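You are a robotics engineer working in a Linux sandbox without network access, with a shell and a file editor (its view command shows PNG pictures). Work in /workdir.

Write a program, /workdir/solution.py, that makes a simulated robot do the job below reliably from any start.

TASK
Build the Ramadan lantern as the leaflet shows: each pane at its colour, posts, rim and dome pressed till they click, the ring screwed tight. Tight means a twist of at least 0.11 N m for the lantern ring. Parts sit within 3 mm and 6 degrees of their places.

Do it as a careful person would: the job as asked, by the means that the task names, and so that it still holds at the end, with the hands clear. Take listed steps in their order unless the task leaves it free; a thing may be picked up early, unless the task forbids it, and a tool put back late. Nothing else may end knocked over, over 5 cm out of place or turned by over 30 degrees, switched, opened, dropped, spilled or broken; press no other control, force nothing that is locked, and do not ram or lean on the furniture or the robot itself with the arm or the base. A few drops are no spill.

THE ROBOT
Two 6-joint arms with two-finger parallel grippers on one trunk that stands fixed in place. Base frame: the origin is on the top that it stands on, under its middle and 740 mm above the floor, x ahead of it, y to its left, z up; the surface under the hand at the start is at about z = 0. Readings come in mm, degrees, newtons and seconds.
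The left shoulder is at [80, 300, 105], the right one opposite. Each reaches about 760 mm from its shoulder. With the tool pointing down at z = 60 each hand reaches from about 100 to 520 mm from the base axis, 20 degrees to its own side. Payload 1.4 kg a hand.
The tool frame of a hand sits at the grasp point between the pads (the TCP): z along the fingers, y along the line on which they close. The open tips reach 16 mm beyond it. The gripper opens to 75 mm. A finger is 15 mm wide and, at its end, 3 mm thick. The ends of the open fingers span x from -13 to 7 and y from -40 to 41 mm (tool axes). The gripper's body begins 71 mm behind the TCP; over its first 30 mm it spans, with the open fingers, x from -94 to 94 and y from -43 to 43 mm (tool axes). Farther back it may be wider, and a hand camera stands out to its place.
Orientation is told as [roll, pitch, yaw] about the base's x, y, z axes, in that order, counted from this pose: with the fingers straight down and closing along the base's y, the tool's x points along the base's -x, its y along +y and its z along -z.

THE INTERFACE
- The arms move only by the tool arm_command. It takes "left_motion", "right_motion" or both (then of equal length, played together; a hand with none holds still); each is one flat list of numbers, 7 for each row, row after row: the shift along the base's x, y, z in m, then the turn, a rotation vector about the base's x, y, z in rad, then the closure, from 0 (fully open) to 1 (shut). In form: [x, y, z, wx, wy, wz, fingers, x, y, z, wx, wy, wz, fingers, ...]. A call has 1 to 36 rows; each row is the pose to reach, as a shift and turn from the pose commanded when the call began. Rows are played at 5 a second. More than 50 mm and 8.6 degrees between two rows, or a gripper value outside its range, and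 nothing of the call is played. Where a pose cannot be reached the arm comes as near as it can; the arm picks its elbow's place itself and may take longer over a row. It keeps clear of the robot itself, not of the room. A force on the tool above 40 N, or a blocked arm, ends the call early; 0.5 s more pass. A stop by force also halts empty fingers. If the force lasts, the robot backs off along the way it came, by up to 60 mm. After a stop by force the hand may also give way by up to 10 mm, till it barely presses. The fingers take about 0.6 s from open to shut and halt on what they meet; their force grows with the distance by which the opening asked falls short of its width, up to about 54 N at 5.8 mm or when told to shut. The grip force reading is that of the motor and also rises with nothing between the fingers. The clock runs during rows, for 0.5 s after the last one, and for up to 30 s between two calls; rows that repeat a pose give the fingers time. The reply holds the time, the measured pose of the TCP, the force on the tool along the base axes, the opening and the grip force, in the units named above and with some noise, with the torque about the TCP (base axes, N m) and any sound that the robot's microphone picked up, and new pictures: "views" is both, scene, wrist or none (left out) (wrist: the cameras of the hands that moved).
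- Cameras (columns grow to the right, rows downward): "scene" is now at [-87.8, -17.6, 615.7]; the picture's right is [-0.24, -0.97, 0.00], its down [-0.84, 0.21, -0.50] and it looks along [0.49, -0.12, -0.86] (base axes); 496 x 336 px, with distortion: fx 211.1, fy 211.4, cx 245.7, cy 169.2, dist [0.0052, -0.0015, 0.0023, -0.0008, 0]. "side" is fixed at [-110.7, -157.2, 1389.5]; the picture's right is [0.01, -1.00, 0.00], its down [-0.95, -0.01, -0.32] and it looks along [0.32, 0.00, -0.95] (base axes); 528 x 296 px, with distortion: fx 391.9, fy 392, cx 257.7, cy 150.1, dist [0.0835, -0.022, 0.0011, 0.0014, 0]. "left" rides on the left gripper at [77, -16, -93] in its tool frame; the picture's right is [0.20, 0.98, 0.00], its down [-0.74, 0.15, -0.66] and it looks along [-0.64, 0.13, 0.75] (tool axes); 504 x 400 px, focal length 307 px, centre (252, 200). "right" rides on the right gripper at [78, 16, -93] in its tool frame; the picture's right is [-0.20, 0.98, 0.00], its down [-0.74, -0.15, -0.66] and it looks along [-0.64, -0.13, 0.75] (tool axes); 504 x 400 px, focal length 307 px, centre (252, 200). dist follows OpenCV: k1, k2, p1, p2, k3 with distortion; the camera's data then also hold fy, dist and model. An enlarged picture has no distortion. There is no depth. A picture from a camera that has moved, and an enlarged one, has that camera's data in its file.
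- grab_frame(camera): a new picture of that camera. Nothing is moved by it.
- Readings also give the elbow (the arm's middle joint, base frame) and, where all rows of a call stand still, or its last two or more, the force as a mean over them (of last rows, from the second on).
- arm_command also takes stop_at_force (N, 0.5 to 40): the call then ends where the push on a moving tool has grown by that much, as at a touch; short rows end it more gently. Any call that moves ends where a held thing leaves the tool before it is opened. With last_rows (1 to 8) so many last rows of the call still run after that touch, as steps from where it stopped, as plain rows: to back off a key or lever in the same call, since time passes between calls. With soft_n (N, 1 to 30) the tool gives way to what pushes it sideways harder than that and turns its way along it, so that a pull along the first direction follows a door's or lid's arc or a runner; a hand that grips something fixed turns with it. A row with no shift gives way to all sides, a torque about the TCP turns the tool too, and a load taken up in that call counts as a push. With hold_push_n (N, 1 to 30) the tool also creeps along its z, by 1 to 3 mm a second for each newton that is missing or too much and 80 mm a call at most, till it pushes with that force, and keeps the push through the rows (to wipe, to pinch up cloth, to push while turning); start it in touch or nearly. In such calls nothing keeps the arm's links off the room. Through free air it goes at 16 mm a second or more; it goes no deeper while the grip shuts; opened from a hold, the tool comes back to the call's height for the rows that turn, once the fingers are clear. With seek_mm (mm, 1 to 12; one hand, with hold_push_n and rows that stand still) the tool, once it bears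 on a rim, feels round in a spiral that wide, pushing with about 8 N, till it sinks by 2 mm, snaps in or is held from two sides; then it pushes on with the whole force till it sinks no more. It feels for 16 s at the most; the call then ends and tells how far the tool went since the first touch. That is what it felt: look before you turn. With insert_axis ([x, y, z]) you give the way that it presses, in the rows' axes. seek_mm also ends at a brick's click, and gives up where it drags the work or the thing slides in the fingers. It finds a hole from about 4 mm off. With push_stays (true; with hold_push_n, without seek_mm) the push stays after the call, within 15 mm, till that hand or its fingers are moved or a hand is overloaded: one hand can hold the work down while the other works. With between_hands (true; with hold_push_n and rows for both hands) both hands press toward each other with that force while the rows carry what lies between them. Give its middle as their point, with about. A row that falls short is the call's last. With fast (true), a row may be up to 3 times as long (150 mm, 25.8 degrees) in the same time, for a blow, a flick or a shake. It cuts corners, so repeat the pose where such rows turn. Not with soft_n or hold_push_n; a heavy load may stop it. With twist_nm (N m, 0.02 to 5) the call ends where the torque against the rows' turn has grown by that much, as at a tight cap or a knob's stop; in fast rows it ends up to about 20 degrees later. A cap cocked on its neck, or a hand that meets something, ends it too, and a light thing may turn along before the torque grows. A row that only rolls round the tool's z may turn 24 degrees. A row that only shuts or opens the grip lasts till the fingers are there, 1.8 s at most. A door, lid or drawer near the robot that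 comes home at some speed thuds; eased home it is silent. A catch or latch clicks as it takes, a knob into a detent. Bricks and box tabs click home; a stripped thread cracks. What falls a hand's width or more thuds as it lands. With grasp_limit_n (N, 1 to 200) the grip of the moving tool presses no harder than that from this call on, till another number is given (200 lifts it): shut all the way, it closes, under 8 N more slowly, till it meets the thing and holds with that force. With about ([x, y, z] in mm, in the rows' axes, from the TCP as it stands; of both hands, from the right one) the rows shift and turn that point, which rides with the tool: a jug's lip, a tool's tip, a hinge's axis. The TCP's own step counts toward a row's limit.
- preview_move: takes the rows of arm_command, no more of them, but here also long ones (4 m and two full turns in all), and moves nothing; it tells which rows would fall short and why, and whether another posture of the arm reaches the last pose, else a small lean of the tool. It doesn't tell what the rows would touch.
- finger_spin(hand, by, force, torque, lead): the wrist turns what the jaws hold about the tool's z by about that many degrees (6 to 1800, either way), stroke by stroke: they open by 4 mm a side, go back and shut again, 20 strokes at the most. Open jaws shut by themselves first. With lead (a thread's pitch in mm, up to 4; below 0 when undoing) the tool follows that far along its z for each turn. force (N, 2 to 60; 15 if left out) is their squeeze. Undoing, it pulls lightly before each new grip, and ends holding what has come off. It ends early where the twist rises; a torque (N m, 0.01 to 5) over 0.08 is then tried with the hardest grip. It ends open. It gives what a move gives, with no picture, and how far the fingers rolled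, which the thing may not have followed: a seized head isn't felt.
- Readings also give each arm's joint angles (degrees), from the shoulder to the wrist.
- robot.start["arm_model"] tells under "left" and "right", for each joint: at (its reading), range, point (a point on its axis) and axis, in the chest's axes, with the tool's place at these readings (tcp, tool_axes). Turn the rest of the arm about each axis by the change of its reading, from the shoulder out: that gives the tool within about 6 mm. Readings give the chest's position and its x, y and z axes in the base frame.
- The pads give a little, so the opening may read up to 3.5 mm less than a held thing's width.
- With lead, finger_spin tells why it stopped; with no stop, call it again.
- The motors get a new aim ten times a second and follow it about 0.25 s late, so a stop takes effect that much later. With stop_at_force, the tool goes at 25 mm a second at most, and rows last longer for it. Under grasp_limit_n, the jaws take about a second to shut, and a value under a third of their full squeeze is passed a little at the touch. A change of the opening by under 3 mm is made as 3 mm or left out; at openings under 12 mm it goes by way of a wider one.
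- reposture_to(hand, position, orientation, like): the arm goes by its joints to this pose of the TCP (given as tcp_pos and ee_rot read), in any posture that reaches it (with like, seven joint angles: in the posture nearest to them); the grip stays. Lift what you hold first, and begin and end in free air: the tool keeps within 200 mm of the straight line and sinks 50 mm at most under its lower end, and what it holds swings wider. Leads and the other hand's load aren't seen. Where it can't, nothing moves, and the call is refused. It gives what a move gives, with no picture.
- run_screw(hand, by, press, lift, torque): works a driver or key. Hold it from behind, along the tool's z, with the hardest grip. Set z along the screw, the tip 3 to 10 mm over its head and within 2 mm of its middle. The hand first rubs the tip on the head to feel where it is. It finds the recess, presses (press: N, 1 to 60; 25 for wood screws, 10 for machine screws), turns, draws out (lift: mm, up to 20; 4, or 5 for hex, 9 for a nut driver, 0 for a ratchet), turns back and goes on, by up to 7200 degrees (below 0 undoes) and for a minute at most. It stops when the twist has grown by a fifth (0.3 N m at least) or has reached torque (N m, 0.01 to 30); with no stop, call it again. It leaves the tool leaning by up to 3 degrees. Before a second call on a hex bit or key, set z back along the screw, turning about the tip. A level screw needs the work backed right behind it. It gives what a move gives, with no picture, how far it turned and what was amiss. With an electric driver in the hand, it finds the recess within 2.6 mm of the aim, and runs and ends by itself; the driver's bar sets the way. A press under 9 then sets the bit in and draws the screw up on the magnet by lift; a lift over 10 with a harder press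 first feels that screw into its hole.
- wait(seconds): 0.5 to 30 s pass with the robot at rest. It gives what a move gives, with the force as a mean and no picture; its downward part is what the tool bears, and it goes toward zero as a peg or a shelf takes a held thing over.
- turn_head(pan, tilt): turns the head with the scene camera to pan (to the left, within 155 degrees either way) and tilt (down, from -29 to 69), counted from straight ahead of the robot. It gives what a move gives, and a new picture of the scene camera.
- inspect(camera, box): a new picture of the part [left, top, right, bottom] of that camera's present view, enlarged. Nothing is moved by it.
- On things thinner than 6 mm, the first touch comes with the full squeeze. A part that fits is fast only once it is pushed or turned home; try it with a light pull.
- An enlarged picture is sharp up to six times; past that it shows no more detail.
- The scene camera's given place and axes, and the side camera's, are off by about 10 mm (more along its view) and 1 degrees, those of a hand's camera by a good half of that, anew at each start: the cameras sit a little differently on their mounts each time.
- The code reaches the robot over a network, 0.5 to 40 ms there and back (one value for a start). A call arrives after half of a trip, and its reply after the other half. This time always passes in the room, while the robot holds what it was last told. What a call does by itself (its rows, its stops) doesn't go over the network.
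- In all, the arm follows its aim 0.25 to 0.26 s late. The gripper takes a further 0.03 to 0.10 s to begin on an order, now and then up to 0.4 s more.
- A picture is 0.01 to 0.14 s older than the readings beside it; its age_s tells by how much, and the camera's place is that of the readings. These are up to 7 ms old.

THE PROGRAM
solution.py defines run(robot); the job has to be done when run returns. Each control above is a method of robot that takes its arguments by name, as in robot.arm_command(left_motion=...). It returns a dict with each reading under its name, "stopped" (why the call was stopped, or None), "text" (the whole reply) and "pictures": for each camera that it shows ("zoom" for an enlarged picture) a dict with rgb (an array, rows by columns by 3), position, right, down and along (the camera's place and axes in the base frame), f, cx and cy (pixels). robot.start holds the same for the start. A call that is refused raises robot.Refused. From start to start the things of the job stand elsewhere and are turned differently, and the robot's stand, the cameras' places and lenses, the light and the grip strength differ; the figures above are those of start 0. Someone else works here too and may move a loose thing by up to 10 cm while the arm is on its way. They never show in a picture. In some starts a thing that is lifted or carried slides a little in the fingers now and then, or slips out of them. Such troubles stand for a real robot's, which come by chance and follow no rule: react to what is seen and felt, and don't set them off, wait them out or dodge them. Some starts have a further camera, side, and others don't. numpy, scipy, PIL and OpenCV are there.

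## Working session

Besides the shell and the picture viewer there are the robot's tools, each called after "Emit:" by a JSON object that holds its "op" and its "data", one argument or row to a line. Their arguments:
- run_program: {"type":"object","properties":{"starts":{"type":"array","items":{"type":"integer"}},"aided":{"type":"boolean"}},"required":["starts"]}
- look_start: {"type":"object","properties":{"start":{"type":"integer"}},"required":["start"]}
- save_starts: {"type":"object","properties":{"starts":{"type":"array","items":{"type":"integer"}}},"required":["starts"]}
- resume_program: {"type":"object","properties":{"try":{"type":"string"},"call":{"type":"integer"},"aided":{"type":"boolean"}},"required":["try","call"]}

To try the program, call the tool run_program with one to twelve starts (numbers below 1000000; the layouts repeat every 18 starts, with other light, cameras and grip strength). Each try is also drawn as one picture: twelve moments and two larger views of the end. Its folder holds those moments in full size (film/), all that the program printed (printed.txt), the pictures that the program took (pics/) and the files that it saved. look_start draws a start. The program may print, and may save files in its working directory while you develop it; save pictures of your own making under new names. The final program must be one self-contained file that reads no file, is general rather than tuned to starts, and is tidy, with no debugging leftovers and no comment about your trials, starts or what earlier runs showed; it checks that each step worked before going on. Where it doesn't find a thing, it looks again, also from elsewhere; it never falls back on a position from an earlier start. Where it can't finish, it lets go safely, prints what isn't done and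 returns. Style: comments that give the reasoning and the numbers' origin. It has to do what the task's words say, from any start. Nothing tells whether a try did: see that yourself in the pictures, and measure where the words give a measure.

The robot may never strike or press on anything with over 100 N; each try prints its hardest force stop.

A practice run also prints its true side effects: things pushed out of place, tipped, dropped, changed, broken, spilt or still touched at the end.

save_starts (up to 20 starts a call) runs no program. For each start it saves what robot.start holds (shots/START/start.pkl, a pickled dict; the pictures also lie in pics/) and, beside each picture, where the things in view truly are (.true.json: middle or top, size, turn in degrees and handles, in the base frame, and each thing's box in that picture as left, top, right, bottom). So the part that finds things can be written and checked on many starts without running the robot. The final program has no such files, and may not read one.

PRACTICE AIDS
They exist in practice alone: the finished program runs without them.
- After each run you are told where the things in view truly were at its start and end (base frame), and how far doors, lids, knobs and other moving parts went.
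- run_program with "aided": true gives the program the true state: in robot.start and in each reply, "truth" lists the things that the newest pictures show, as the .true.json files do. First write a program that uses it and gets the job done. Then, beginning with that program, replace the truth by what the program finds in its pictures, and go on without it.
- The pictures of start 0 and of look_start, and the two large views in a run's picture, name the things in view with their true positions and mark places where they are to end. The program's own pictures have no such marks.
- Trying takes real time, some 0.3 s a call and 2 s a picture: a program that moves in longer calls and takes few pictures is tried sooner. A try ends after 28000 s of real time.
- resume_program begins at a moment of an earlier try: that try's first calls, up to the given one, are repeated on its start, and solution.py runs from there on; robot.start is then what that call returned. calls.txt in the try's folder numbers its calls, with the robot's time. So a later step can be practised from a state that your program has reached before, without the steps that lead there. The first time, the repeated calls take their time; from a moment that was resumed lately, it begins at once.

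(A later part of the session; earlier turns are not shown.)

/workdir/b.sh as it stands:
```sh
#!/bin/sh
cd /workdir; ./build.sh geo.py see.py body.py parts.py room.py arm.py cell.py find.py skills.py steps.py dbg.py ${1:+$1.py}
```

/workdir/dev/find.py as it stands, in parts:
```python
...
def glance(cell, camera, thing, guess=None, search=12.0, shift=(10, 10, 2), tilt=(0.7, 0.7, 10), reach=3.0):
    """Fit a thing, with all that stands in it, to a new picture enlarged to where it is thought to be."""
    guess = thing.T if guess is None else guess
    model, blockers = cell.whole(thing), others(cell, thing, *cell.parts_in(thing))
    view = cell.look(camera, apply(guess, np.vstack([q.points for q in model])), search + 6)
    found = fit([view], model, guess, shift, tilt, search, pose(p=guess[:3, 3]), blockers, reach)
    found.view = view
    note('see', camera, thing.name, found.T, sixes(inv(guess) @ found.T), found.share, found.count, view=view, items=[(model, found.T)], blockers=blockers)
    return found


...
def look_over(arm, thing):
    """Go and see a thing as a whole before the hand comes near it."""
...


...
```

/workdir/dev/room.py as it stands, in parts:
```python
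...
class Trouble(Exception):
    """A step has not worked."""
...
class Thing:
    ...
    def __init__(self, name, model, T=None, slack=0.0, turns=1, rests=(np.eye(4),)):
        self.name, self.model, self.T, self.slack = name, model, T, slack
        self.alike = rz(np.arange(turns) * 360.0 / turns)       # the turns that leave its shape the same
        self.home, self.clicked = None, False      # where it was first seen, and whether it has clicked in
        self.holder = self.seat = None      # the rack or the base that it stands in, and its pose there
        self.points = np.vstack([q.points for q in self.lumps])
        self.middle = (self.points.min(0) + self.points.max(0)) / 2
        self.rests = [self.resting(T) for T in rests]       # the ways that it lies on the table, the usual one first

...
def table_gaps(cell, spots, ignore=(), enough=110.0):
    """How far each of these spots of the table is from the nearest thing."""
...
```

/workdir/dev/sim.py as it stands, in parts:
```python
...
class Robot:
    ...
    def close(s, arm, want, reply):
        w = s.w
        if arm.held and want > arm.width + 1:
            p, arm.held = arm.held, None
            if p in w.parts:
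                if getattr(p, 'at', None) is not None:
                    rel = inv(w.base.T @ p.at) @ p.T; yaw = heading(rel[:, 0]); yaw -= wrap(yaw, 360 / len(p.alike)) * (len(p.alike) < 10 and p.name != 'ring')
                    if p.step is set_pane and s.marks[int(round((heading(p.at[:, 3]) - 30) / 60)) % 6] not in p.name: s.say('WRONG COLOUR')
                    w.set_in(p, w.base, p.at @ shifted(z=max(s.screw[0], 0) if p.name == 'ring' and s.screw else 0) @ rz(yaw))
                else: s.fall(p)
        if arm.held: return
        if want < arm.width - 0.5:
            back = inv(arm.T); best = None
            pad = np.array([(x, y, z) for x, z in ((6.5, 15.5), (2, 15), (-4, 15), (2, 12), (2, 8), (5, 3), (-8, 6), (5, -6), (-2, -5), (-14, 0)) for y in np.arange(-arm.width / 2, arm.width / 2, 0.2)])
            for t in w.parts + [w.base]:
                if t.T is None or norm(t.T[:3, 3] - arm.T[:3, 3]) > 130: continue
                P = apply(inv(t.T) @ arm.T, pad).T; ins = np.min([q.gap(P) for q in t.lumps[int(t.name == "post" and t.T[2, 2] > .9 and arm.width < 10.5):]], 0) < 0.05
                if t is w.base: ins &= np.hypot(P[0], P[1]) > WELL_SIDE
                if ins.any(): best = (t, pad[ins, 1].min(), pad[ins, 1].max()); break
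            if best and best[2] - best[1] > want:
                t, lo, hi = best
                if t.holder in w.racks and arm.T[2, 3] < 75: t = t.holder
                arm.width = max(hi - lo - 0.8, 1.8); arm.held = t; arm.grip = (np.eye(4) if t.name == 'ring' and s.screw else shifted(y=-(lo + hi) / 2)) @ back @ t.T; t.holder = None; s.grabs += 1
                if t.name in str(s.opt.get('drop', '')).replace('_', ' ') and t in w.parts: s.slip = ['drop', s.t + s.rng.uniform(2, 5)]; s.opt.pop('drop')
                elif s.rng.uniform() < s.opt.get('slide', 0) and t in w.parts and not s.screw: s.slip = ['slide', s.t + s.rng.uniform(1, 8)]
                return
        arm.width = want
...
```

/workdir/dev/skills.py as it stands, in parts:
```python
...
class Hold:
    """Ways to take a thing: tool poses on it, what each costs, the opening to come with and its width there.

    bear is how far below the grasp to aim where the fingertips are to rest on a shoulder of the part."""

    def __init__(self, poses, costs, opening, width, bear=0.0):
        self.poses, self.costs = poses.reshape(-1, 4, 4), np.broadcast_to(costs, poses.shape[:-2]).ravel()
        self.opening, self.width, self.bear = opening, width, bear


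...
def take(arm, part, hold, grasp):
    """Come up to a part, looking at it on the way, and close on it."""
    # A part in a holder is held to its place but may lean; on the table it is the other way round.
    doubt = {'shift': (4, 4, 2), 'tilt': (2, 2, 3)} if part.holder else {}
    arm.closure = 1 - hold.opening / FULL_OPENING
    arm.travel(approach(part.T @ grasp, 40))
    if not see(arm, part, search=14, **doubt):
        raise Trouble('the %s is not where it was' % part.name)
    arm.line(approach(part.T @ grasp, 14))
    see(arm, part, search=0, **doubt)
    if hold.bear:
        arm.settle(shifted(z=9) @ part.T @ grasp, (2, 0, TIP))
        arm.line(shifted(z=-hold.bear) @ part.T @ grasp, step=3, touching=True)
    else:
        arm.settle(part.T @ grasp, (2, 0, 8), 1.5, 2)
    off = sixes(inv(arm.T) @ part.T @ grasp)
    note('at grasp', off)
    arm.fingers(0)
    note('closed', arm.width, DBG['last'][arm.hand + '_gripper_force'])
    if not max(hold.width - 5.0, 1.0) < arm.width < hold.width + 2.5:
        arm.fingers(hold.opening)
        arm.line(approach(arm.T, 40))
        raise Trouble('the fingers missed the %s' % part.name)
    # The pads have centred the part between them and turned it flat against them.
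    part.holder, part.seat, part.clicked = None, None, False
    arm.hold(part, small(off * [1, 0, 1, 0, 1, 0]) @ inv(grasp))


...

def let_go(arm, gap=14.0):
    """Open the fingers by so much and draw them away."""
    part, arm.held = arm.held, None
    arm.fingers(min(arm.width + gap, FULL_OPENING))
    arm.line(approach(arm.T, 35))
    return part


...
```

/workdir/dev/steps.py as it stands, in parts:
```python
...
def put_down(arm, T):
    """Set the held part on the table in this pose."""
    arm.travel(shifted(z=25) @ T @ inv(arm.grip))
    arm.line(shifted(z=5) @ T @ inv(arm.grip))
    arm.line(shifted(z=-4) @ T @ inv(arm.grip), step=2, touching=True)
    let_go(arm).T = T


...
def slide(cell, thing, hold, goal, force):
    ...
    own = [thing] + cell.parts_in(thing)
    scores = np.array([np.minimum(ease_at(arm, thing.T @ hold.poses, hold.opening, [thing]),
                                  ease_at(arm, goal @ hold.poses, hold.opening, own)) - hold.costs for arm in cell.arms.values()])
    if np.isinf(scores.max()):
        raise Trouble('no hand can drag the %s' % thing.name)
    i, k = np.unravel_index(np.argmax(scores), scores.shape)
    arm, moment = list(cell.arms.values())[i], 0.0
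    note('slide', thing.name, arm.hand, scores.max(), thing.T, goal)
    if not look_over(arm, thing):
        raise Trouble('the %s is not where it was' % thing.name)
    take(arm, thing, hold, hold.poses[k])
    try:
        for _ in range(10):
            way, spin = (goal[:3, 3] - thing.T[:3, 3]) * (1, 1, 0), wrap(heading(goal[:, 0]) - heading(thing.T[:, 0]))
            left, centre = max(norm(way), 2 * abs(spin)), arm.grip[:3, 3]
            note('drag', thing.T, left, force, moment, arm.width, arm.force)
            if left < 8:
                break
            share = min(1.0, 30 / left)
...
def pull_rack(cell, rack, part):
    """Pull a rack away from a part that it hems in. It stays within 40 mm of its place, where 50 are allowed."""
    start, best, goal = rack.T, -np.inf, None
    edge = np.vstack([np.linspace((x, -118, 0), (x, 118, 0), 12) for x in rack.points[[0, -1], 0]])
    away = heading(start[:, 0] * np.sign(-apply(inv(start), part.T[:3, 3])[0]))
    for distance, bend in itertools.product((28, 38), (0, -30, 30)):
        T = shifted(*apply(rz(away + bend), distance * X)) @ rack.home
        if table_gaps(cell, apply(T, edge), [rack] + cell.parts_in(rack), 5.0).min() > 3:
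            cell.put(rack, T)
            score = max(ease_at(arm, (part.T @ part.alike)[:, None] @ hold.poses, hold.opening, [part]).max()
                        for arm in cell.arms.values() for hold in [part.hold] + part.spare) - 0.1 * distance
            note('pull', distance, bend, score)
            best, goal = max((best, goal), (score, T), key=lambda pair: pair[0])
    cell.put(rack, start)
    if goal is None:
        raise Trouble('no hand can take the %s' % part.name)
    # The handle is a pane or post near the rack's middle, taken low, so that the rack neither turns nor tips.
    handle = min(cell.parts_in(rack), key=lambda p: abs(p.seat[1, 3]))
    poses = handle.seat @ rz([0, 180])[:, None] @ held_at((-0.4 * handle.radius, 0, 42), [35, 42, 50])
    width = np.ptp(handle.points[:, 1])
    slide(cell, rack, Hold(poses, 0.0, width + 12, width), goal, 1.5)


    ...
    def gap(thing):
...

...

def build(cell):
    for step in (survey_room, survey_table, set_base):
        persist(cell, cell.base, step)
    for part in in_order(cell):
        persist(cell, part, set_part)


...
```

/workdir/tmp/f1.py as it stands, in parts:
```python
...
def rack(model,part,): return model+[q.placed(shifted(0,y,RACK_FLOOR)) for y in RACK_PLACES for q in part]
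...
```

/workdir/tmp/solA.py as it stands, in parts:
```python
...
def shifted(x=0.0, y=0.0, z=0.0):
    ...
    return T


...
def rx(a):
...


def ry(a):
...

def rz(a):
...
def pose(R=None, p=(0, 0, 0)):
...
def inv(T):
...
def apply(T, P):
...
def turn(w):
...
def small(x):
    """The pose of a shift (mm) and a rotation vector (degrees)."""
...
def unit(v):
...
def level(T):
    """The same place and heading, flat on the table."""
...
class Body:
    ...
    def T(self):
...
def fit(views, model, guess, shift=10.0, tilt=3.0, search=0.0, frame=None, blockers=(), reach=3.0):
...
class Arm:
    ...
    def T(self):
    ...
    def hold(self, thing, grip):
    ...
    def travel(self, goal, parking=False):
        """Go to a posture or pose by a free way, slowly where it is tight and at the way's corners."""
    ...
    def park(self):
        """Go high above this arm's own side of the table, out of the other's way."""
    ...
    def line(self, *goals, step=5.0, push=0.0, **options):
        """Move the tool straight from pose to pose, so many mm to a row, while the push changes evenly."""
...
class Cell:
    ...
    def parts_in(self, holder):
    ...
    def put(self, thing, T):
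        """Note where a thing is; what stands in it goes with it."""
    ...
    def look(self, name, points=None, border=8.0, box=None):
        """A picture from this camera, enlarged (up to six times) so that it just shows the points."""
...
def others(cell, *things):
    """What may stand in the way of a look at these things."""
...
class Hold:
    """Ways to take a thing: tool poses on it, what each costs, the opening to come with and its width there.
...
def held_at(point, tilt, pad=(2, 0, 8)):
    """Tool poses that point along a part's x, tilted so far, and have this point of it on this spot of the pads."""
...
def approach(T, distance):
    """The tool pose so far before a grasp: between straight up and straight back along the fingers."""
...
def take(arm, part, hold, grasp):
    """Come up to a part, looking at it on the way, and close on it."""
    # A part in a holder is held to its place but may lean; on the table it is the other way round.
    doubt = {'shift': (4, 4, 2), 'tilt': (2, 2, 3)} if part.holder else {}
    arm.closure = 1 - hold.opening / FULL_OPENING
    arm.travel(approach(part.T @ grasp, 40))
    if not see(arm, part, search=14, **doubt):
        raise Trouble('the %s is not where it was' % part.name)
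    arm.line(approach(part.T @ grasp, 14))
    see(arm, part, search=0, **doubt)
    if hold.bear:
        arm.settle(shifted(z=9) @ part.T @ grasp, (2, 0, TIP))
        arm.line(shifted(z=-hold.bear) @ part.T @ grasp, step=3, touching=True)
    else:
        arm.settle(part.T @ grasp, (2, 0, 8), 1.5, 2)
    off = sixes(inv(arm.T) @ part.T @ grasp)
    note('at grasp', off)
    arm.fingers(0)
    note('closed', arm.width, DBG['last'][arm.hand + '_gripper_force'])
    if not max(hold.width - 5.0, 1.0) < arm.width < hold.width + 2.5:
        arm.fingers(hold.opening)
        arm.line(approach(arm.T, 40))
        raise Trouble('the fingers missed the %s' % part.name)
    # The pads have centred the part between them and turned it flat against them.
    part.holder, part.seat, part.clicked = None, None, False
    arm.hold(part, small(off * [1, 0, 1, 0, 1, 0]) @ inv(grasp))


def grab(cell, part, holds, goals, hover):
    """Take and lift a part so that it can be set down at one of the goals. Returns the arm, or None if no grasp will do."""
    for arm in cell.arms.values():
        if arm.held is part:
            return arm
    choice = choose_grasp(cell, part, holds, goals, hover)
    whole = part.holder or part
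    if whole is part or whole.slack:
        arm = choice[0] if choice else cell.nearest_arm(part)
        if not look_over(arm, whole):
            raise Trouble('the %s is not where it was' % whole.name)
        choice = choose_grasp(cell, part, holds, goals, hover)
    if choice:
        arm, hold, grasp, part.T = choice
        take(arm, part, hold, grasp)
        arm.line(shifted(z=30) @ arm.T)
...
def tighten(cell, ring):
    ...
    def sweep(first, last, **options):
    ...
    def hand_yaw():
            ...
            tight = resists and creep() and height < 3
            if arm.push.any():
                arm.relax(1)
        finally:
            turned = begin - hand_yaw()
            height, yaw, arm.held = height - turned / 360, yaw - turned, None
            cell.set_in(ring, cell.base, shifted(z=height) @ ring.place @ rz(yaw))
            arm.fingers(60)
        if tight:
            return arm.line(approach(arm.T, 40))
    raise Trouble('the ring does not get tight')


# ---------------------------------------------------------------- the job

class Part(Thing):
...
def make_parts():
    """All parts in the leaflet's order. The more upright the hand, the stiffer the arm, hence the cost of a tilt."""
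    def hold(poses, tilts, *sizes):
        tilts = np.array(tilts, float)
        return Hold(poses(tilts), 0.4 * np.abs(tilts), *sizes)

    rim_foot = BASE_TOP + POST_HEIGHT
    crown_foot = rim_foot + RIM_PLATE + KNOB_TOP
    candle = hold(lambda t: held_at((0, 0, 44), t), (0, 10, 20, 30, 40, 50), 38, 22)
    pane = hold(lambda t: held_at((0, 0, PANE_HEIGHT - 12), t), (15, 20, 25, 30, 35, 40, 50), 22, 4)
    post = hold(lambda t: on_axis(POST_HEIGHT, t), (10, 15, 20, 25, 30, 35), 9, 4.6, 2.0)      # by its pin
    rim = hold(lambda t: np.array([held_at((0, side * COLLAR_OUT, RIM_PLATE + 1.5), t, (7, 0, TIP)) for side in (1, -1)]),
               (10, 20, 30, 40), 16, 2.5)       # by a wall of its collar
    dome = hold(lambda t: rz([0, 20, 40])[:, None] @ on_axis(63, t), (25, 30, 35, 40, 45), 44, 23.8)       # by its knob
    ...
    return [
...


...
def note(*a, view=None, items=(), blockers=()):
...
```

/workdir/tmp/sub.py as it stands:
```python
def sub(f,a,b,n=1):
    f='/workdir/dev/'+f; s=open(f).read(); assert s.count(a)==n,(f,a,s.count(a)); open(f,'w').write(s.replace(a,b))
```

```bash
cd /workdir && python3 - <<'E'
import sys; sys.path.insert(0,'tmp')
from sub import sub
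sub('steps.py',"""    candle = hold(lambda t: held_at((0, 0, 44), t), (0, 10, 20, 30, 40, 50), 38, 22)
""","""    # Close to a wall there is room for the gripper's body only if the hand leans sideways.
    leans, tilts = np.meshgrid((0, -10, 10, -15, 15, -20, 20, -25, 25), np.arange(0, 51, 10))
    candle = Hold(shifted(z=44) @ rx(leans) @ held_at((0, 0, 0), tilts), 0.3 * tilts + 0.5 * np.abs(leans), 33, 22)
""")
sub('steps.py',"""        if tight:
            return arm.line(approach(arm.T, 40))
""","""        if tight:
            with contextlib.suppress(Trouble):
                sweep(hand_yaw(), end + 45, step=14)
                arm.line(approach(arm.T, 40))
            return
""")
sub('skills.py',"""    if not max(hold.width - 5.0, 1.0) < arm.width < hold.width + 2.5:""","""    lean = math.degrees(math.asin(grasp[2, 1])) * (len(part.alike) > 6)
    if not max(hold.width - 5.0, 1.0) < arm.width < hold.width + 2.5 + 0.3 * abs(lean):""")
sub('skills.py',"""    arm.hold(part, small(off * [1, 0, 1, 0, 1, 0]) @ inv(grasp))
""","""    arm.hold(part, small(off * [1, 0, 1, 0, 1, 0]) @ inv(grasp))
    if abs(lean) > 1:
        see_lean(arm)


def see_lean(arm):
    \"\"\"Lift a round part that was taken askew, and see how far the pads have turned it flat.\"\"\"
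    part = arm.held
    arm.line(shifted(z=8) @ arm.T)
    view, pads = arm.cell.look(arm.hand, apply(part.T, part.points), 22), arm.T @ shifted(2, 0, 8)
    flat = np.cross(part.T[:3, 2], unit(part.T[:3, 2] - pads[:3, 1] * (part.T[:3, 2] @ pads[:3, 1])))
    fits = [fit([view], part.model, pose(turn(share * flat), pads[:3, 3]) @ shifted(*-pads[:3, 3]) @ part.T,
                1.5, 2.5, 3, pads, others(arm.cell, part)) for share in (1.0, 0.66, 0.33, 0.0)]
    found = max(fits, key=lambda body: body.share * body.count)
    note('lean', [(round(b.share, 2), b.count) for b in fits], found.T, view=view, items=[(part.model, found.T)])
    part.T = found.T
    arm.hold(part, inv(arm.T) @ part.T)
""")
sub('sim.py',"""t.holder = None; s.grabs += 1
""","""t.holder = None; s.grabs += 1
                if t.name == 'candle':
                    z = arm.grip[:3, 2]; c = np.array([2, 0, 8]); arm.grip = pose(turn(np.cross(z, unit(z * (1, 0, 1))) * s.opt.get('flat', 1)), c) @ shifted(*-c) @ arm.grip; arm.width = 21 if s.opt.get('flat', 1) else arm.width
""")
E
./b.sh && cp solution.py tmp/solA.py
export OMP_NUM_THREADS=1 OPENBLAS_NUM_THREADS=1 SOL=/workdir/tmp/solA.py
cat > tmp/many.sh <<'E'
#!/bin/bash
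# many.sh "layouts" seed opts...
export OMP_NUM_THREADS=1 OPENBLAS_NUM_THREADS=1; cp /workdir/solution.py /workdir/tmp/sol_$$.py; export SOL=/workdir/tmp/sol_$$.py
L=$1; S=$2; shift 2
echo $L | tr ' ' '\n' | xargs -P 2 -I{} sh -c "timeout 900 python3 /workdir/dev/sim.py {} $S $* > /workdir/tmp/o_{}_$S.txt 2>&1"
for l in $L; do echo "== $l"; uniq -c /workdir/tmp/o_${l}_$S.txt | tail -n 12 | cut -c5-200; done; rm $SOL
E
chmod +x tmp/many.sh; tmp/many.sh "17 10 15 7 9 4" 1 stop=pane
```

```text
== 17
  1    SIM 170 HIT left green pane -3.7 ball 26 
  1    SIM 180 HIT left red pane -2.4 ball 112 
  1    SIM 180 HIT left green pane -3.5 ball 111 
  1 ENOUGH
  1 real 67 sim 237 calls 167 arm 6 pics 6
  1 RESULT 17 1 in base: 1 snapped 0 twist None
== 10
  1    SIM 157 HIT left red pane -2.4 ball 112 
  1    SIM 157 HIT left green pane -3.4 ball 111 
  1 candle: the left arm finds no free way
  1 ENOUGH
  1 real 81 sim 222 calls 162 arm 5 pics 6
  1 RESULT 10 1 in base: 1 snapped 0 twist None
== 15
  2 pane rack: no hand can take the candle
  1 candle: no success with the pane rack in 2 tries
  2 pane rack: no hand can take the candle
  1 candle: no success with the pane rack in 2 tries
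  2 pane rack: no hand can take the candle
  1 candle: no success with the pane rack in 2 tries
  2 pane rack: no hand can take the candle
  1 candle: no success with the pane rack in 2 tries
  1 SKIPPED candle
  1 ENOUGH
  1 real 56 sim 181 calls 167 arm 3 pics 6
  1 RESULT 15 1 in base: 0 snapped 0 twist None
== 7
  1    SIM 137 HIT right blue pane -2.5 ball 93 
  1 ENOUGH
  1 real 53 sim 177 calls 133 arm 4 pics 4
  1 RESULT 7 1 in base: 1 snapped 0 twist None
== 9
  1 ENOUGH
  1 real 49 sim 205 calls 150 arm 5 pics 5
  1 RESULT 9 1 in base: 1 snapped 0 twist None
== 4
  3    SIM 106 HIT other arm
  2    SIM 107 HIT other arm
  3    SIM 108 HIT other arm
  2    SIM 109 HIT other arm
  1    SIM 110 HIT other arm
  1 ENOUGH
  1 real 48 sim 207 calls 152 arm 5 pics 5
  1 RESULT 4 1 in base: 1 snapped 0 twist None
```

```bash
cd /workdir && f() { grep -v "    $" simruns/$1/log.txt | awk "/$2/{f=1} f" | grep -v "see scene\|far\|lantern"| cut -c1-180 | head -$3; echo; }; f 17_1 "set_part candle" 44; f 15_1 "set_part candle" 14; f 7_1 "set_part candle" 12; grep -B6 -A3 "HIT other" simruns/4_1/log.txt | cut -c1-160 | head -12
```

```text
c113 ===== set_part candle 0 157.80 
c119 grasp candle -inf 
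c121 see left candle [517.7 266.9 0.2 -0 -0 22.1] [-0.3 0.42 0.24 -0.03 -0.04 -1.78] 0.74 91 
c121 grasp candle -inf 
c121 grasp candle -inf 
c123 see left candle [517.6 266.9 0.3 -0 -0.1 21.2] [0 0.02 0.09 -0.01 -0.01 -0.95] 0.73 90 
c123 grasp candle -inf 
c123 ===== pull pane rack 0 164.80 
c123 pull 28 0 12.70 
c123 pull 28 -30 10.51 
c123 pull 28 30 10.51 
c123 pull 38 0 13.46 
c123 pull 38 -30 12.58 
c123 pull 38 30 13.33 
c123 slide pane rack left 18.69 [448.6 239.6 0 0 0 1.] [410.6 238.9 0 0 0 1.] 
c125 see left pane rack [448.5 239.8 -0.3 -0 0 1.] [-0.05 0.25 -0.28 -0.02 0.01 0.03] 0.99 453 
c126 SIM HIT left green pane -3.7 ball 26  
c127 see left pane rack [448.3 239.9 -0.2 0 0.1 1.] [-0.17 0.11 0.05 0.03 0.08 -0.01] 0.99 478 
c129 see left pane rack [448.5 239.9 -0.2 -0 -0 1.] [0.11 -0.03 0.06 -0.01 -0.1 0.02] 1.00 489 
c130 at grasp [-0.02 -0.02 -0.04 0.06 -0.01 0.02] 
c131 closed 3.20 0 
c131 drag [448.5 239.9 -0.2 -0 -0 1.] 37.89 1.50 0.00 3.20 [0 0 0.] 
c132 drag [405.3 238.8 -8.9 0.3 2.7 0.6] 5.23 1.00 0.06 3.20 [0 0 0.] 
c134 SIM HIT left red pane -2.4 ball 112  
c134 SIM HIT left green pane -3.5 ball 111  
c136 see left pane rack [399.7 240.6 -0.3 0 0 0.5] [-2 0.3 -0.3 0 0 -0.] 1.00 509 
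c136 grasp candle 31.93 left [2 -2.7 51.5 160 0 180.] [-10 24.4 94.9 40.6 0.4 -88.9] 
c138 see left candle [517.6 266.8 0.1 -0 -0.1 21.4] [-0.11 -0.14 -0.21 0.01 -0.04 0.23] 0.84 103 
c138 grasp candle 31.96 left [2 -2.7 51.5 160 0 180.] [-10.1 24.5 94.9 40.5 0.5 -88.6] 
c141 see left candle [517.9 267 0.1 0 0 -100.4] [-0.27 0.31 -0 -0.07 0.01 -1.78] 0.99 141 
c143 see left candle [517.9 267 0.1 0 0 -100.5] [0.01 -0.02 -0.04 -0.01 -0.02 -0.14] 1.00 199 
c144 at grasp [0.04 0.17 0.02 -0.1 -0.01 0.09] 
c145 closed 21.00 0 
c147 lean [(0.77, 66), (0.77, 66), (0.77, 66), (0.77, 66)] [533.1 264.2 11.4 19.5 -0.1 -100.5] 
c148 lifted 21.00 
c150 watch 42 95 [0.52 0.74 -0.42] 1.59 1.00 
c154 held 0 [-0.21 0.08 0.26] [0.04 0.08 -0.01] 1.00 143 rel [-0 0 51.1 -0 0.1 60.1] 
c158 held 0 [0.05 -0.01 -0.1] [-0.01 -0.08 -0.] 1.00 105 rel [0 -0.1 29.4 -0 -0.1 60.] 
c158 hover 0.14 [-0.06 -0.08 0.1 -0.01 -0.08 0.04] 
c159 peck [0 0.] 4.41 [-0.1 -0.1 -4.4 -0 0 0.1] [0 0 0.] 
c160 lowered [-0.49 -0.1 -0.29 -0 -0.09 0.05] [0 0 2.3] 
c165 held 0 [-0.04 0.01 -0.04] [0.05 0.02 0.68] 0.99 164 rel [-0 0 16.3 0 -0 60.6] 
c165 LEFT candle [-0.01 0.04 -0.01 0 -0.01 0.6] 0.99 164 

c97 ===== set_part candle 0 134.00 
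c103 grasp candle 14.99 left [-4.8 1.7 50.4 -157.4 47.7 -162.9] [-5 23.5 101.9 30.6 47.2 78.1] 
c105 see left candle [508.8 358.6 0.2 -0 0 30.2] [-0.43 0.12 0.19 -0.03 0 -1.53] 0.95 95 
c105 grasp candle -inf 
c105 grasp candle -inf 
c107 see left candle [508.9 358.7 0.3 -0.1 -0 30.] [0.22 0.02 0.07 -0.03 -0.02 -0.24] 0.95 95 
c107 grasp candle -inf 
c107 ===== pull pane rack 0 142.80 
c107 TROUBLE pane rack no hand can take the candle pull_rack:1914 < guarded:2333 
c107 ===== pull pane rack 1 142.80 
c109 see left pane rack [399.6 306.7 -0.2 0 0 158.] [-0.04 -0.27 -0.24 0.01 0.03 0.02] 0.99 356 
c109 TROUBLE pane rack no hand can take the candle pull_rack:1914 < guarded:2333 
c109 TROUBLE candle no success with the pane rack in 2 tries persist:1815 < persist:2339 < make_room:1930 < fetch:1982 < set_candle:1987 < set_part:2233 < guarded:2333 
c109 ===== set_part candle 1 145.10 

c97 ===== set_part candle 0 123.80 
c103 grasp candle 14.13 right [-3.6 3.1 50.7 -148.7 35.6 -160.5] [39.4 49.3 61.1 29.2 24.2 61.7] 
c105 see right candle [513.6 117.6 -0.1 -0 -0 10.7] [-0.37 0.24 -0.05 -0.04 -0.03 -0.16] 0.86 107 
c105 grasp candle 13.73 right [-3.6 3.1 50.7 -148.7 35.6 -160.5] [39.5 49.2 61.4 29 24 61.5] 
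c107 see right candle [513.9 117.8 -0.2 -0 -0.1 97.] [0.1 -0.3 -0.1 0 -0.1 -3.7] 1.00 161 
c109 see right candle [514 117.7 -0.2 -0 -0.1 93.6] [-0.1 -0 0 -0 -0 -3.4] 1.00 194 
c110 SIM HIT right blue pane -2.5 ball 93  
c110 at grasp [-0.12 -0.1 0.03 -0.01 -0.03 -0.01] 
c111 closed 21.00 0 
c113 lean [(0.99, 100), (1.0, 102), (1.0, 101), (0.99, 103)] [533 118.8 12.8 -23.8 0 93.7] 
c114 lifted 21.00 
c116 watch 48 103 [0.11 -0.86 -0.5] 1.24 1.00 

c86 see right base [312.8 -123.1 -0 -0 -0 55.] [-0.01 -0.03 -0.01 -0.04 -0.01 0.01] 0.99 429 
c87 at grasp [-0.24 0.03 -0.08 -0.02 -0.02 0.02] 
c88 closed 51.00 0 
c88 drag [312.8 -123.1 -0 -0 -0 55.] 174.03 5.00 0.00 51.00 [0 0 0.] 
c89 drag [282.3 -70.7 -1.2 6.1 -2.5 56.3] 113.45 1.00 0.01 51.00 [0 0 0.] 
c90 drag [266.5 -40.9 -0.2 0.6 -0.3 57.9] 79.74 1.00 0.01 51.00 [0 0 0.] 
c91 SIM HIT other arm 
c91 SIM HIT other arm 
c91 SIM HIT other arm 
c91 SIM HIT other arm 
c91 SIM HIT other arm 
c91 drag [250.1 -7.4 -0.6 1.3 -0.9 59.7] 42.50 1.00 -0.00 51.00 [0 0 0.] 
```

```bash
cd /workdir && python3 - <<'E'
import sys; sys.path.insert(0,'tmp')
from sub import sub
sub('find.py',"""    view = cell.look(camera, apply(guess, np.vstack([q.points for q in model])), search + 6)
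""","""    view = cell.look(camera, apply(guess, np.vstack([q.points for q in model])), search + 6)
    tilt = tilt * np.array([1, 1, 0.01 if thing.round and abs(guess[2, 2]) > 0.9 else 1])
""")
sub('room.py',"""        self.alike = rz(np.arange(turns) * 360.0 / turns)       # the turns that leave its shape the same
""","""        self.alike = rz(np.arange(turns) * 360.0 / turns)       # the turns that leave its shape the same
        self.round = turns > 6
""")
sub('skills.py',"(len(part.alike) > 6)","part.round")
sub('skills.py',"""    def __init__(self, poses, costs, opening, width, bear=0.0):""","""    def __init__(self, poses, costs, opening, width, bear=0.0, lead=40.0):""")
sub('skills.py',"""self.opening, self.width, self.bear = opening, width, bear""","""self.opening, self.width, self.bear, self.lead = opening, width, bear, lead""")
sub('skills.py',"""    bear is how far below the grasp to aim where the fingertips are to rest on a shoulder of the part.""","""    bear is how far below the grasp to aim where the fingertips are to rest on a shoulder of the part, and
    lead is the length of the straight way up to the grasp.""")
sub('skills.py',"""    arm.travel(approach(part.T @ grasp, 40))
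    if not see""","""    arm.travel(approach(part.T @ grasp, hold.lead))
    if not see""")
sub('skills.py',"""        arm.line(approach(arm.T, 40))
        raise Trouble('the fingers missed""","""        arm.line(approach(arm.T, hold.lead))
        raise Trouble('the fingers missed""")
sub('skills.py',"""def let_go(arm, gap=14.0):""","""def let_go(arm, gap=14.0, away=35.0):""")
sub('skills.py',"""    arm.line(approach(arm.T, 35))""","""    arm.line(approach(arm.T, away))""")
sub('steps.py',"""    if not look_over(arm, thing):
        raise Trouble('the %s is not where it was' % thing.name)
    take(arm, thing""","""    arm.other.park()
    if not look_over(arm, thing):
        raise Trouble('the %s is not where it was' % thing.name)
    take(arm, thing""")
sub('steps.py',"""        let_go(arm)
        cell.put(thing, level(thing.T))""","""        let_go(arm, 12, hold.lead)
        cell.put(thing, level(thing.T))""")
sub('steps.py',"""Hold(poses, 0.0, width + 12, width), goal""","""Hold(poses, 0.0, width + 12, width, lead=80), goal""")
sub('steps.py',"""    for distance, bend in itertools.product((28, 38), (0, -30, 30)):
        T = shifted(*apply(rz(away + bend), distance * X)) @ rack.home
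        if table_gaps(cell, apply(T, edge), [rack] + cell.parts_in(rack), 5.0).min() > 3:
""","""    for distance, bend in itertools.product((28, 36), (0, -25, 25, -45, 45)):
        T = shifted(*apply(rz(away + bend), distance * X)) @ rack.home
        if gap(T) > min(gap(start), 3):
""")
sub('steps.py',"""    start, best, goal = rack.T, -np.inf, None
    edge = np.vstack([np.linspace((x, -118, 0), (x, 118, 0), 12) for x in rack.points[[0, -1], 0]])
""","""    def gap(T):
        edges = np.vstack([np.linspace(*corners, 12) for corners in rack.points[::2].reshape(2, 2, 3)])
        return table_gaps(cell, apply(T, edges), [rack] + cell.parts_in(rack), 5.0).min()

    start, best, goal = rack.T, -np.inf, None
""")
E
./b.sh; tmp/many.sh "17 10 15 7" 1 stop=pane; grep -B12 "no free way" simruns/10_1/log.txt | cut -c1-200 | head -20
```

```text
== 17
  1    SIM 187 HIT left red pane -2.4 ball 112 
  1    SIM 187 HIT left green pane -3.5 ball 111 
  1 ENOUGH
  1 real 56 sim 243 calls 168 arm 6 pics 6
  1 RESULT 17 1 in base: 1 snapped 0 twist None
== 10
  1    SIM 168 HIT left red pane -2.5 ball 112 
  1    SIM 168 HIT left green pane -3.6 ball 111 
  1 ENOUGH
  1 real 62 sim 226 calls 155 arm 5 pics 5
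  1 RESULT 10 1 in base: 1 snapped 0 twist None
== 15
  1    SIM 0 HIT left green pane -1.8 ball 23 
  1 ENOUGH
  1 real 53 sim 200 calls 136 arm 5 pics 5
  1 RESULT 15 1 in base: 1 snapped 0 twist None
== 7
  1 ENOUGH
  1 real 53 sim 181 calls 135 arm 4 pics 5
  1 RESULT 7 1 in base: 1 snapped 0 twist None
```

```bash
cd /workdir && python3 - <<'E'
import sys; sys.path.insert(0,'tmp')
from sub import sub
sub('steps.py',"""def build(cell):
""","""def build(cell):
    for arm in cell.arms.values():      # the fingertips may begin just between the tops of the panes
        with contextlib.suppress(Trouble):
            arm.line(shifted(z=20) @ arm.T @ ry(-6))
""")
E
./b.sh; tmp/many.sh "15" 1 stop=candle; nohup tmp/many.sh "0 1 2 3 4 7 8 9 10 13 15 17" 3 > tmp/all3.txt 2>&1 &
```

```text
== 15
  1    SIM 0 HIT left green pane -3.0 ball 21 
  1 ENOUGH
  1 real 45 sim 155 calls 103 arm 2 pics 4
  1 RESULT 15 1 in base: 0 snapped 0 twist None
```

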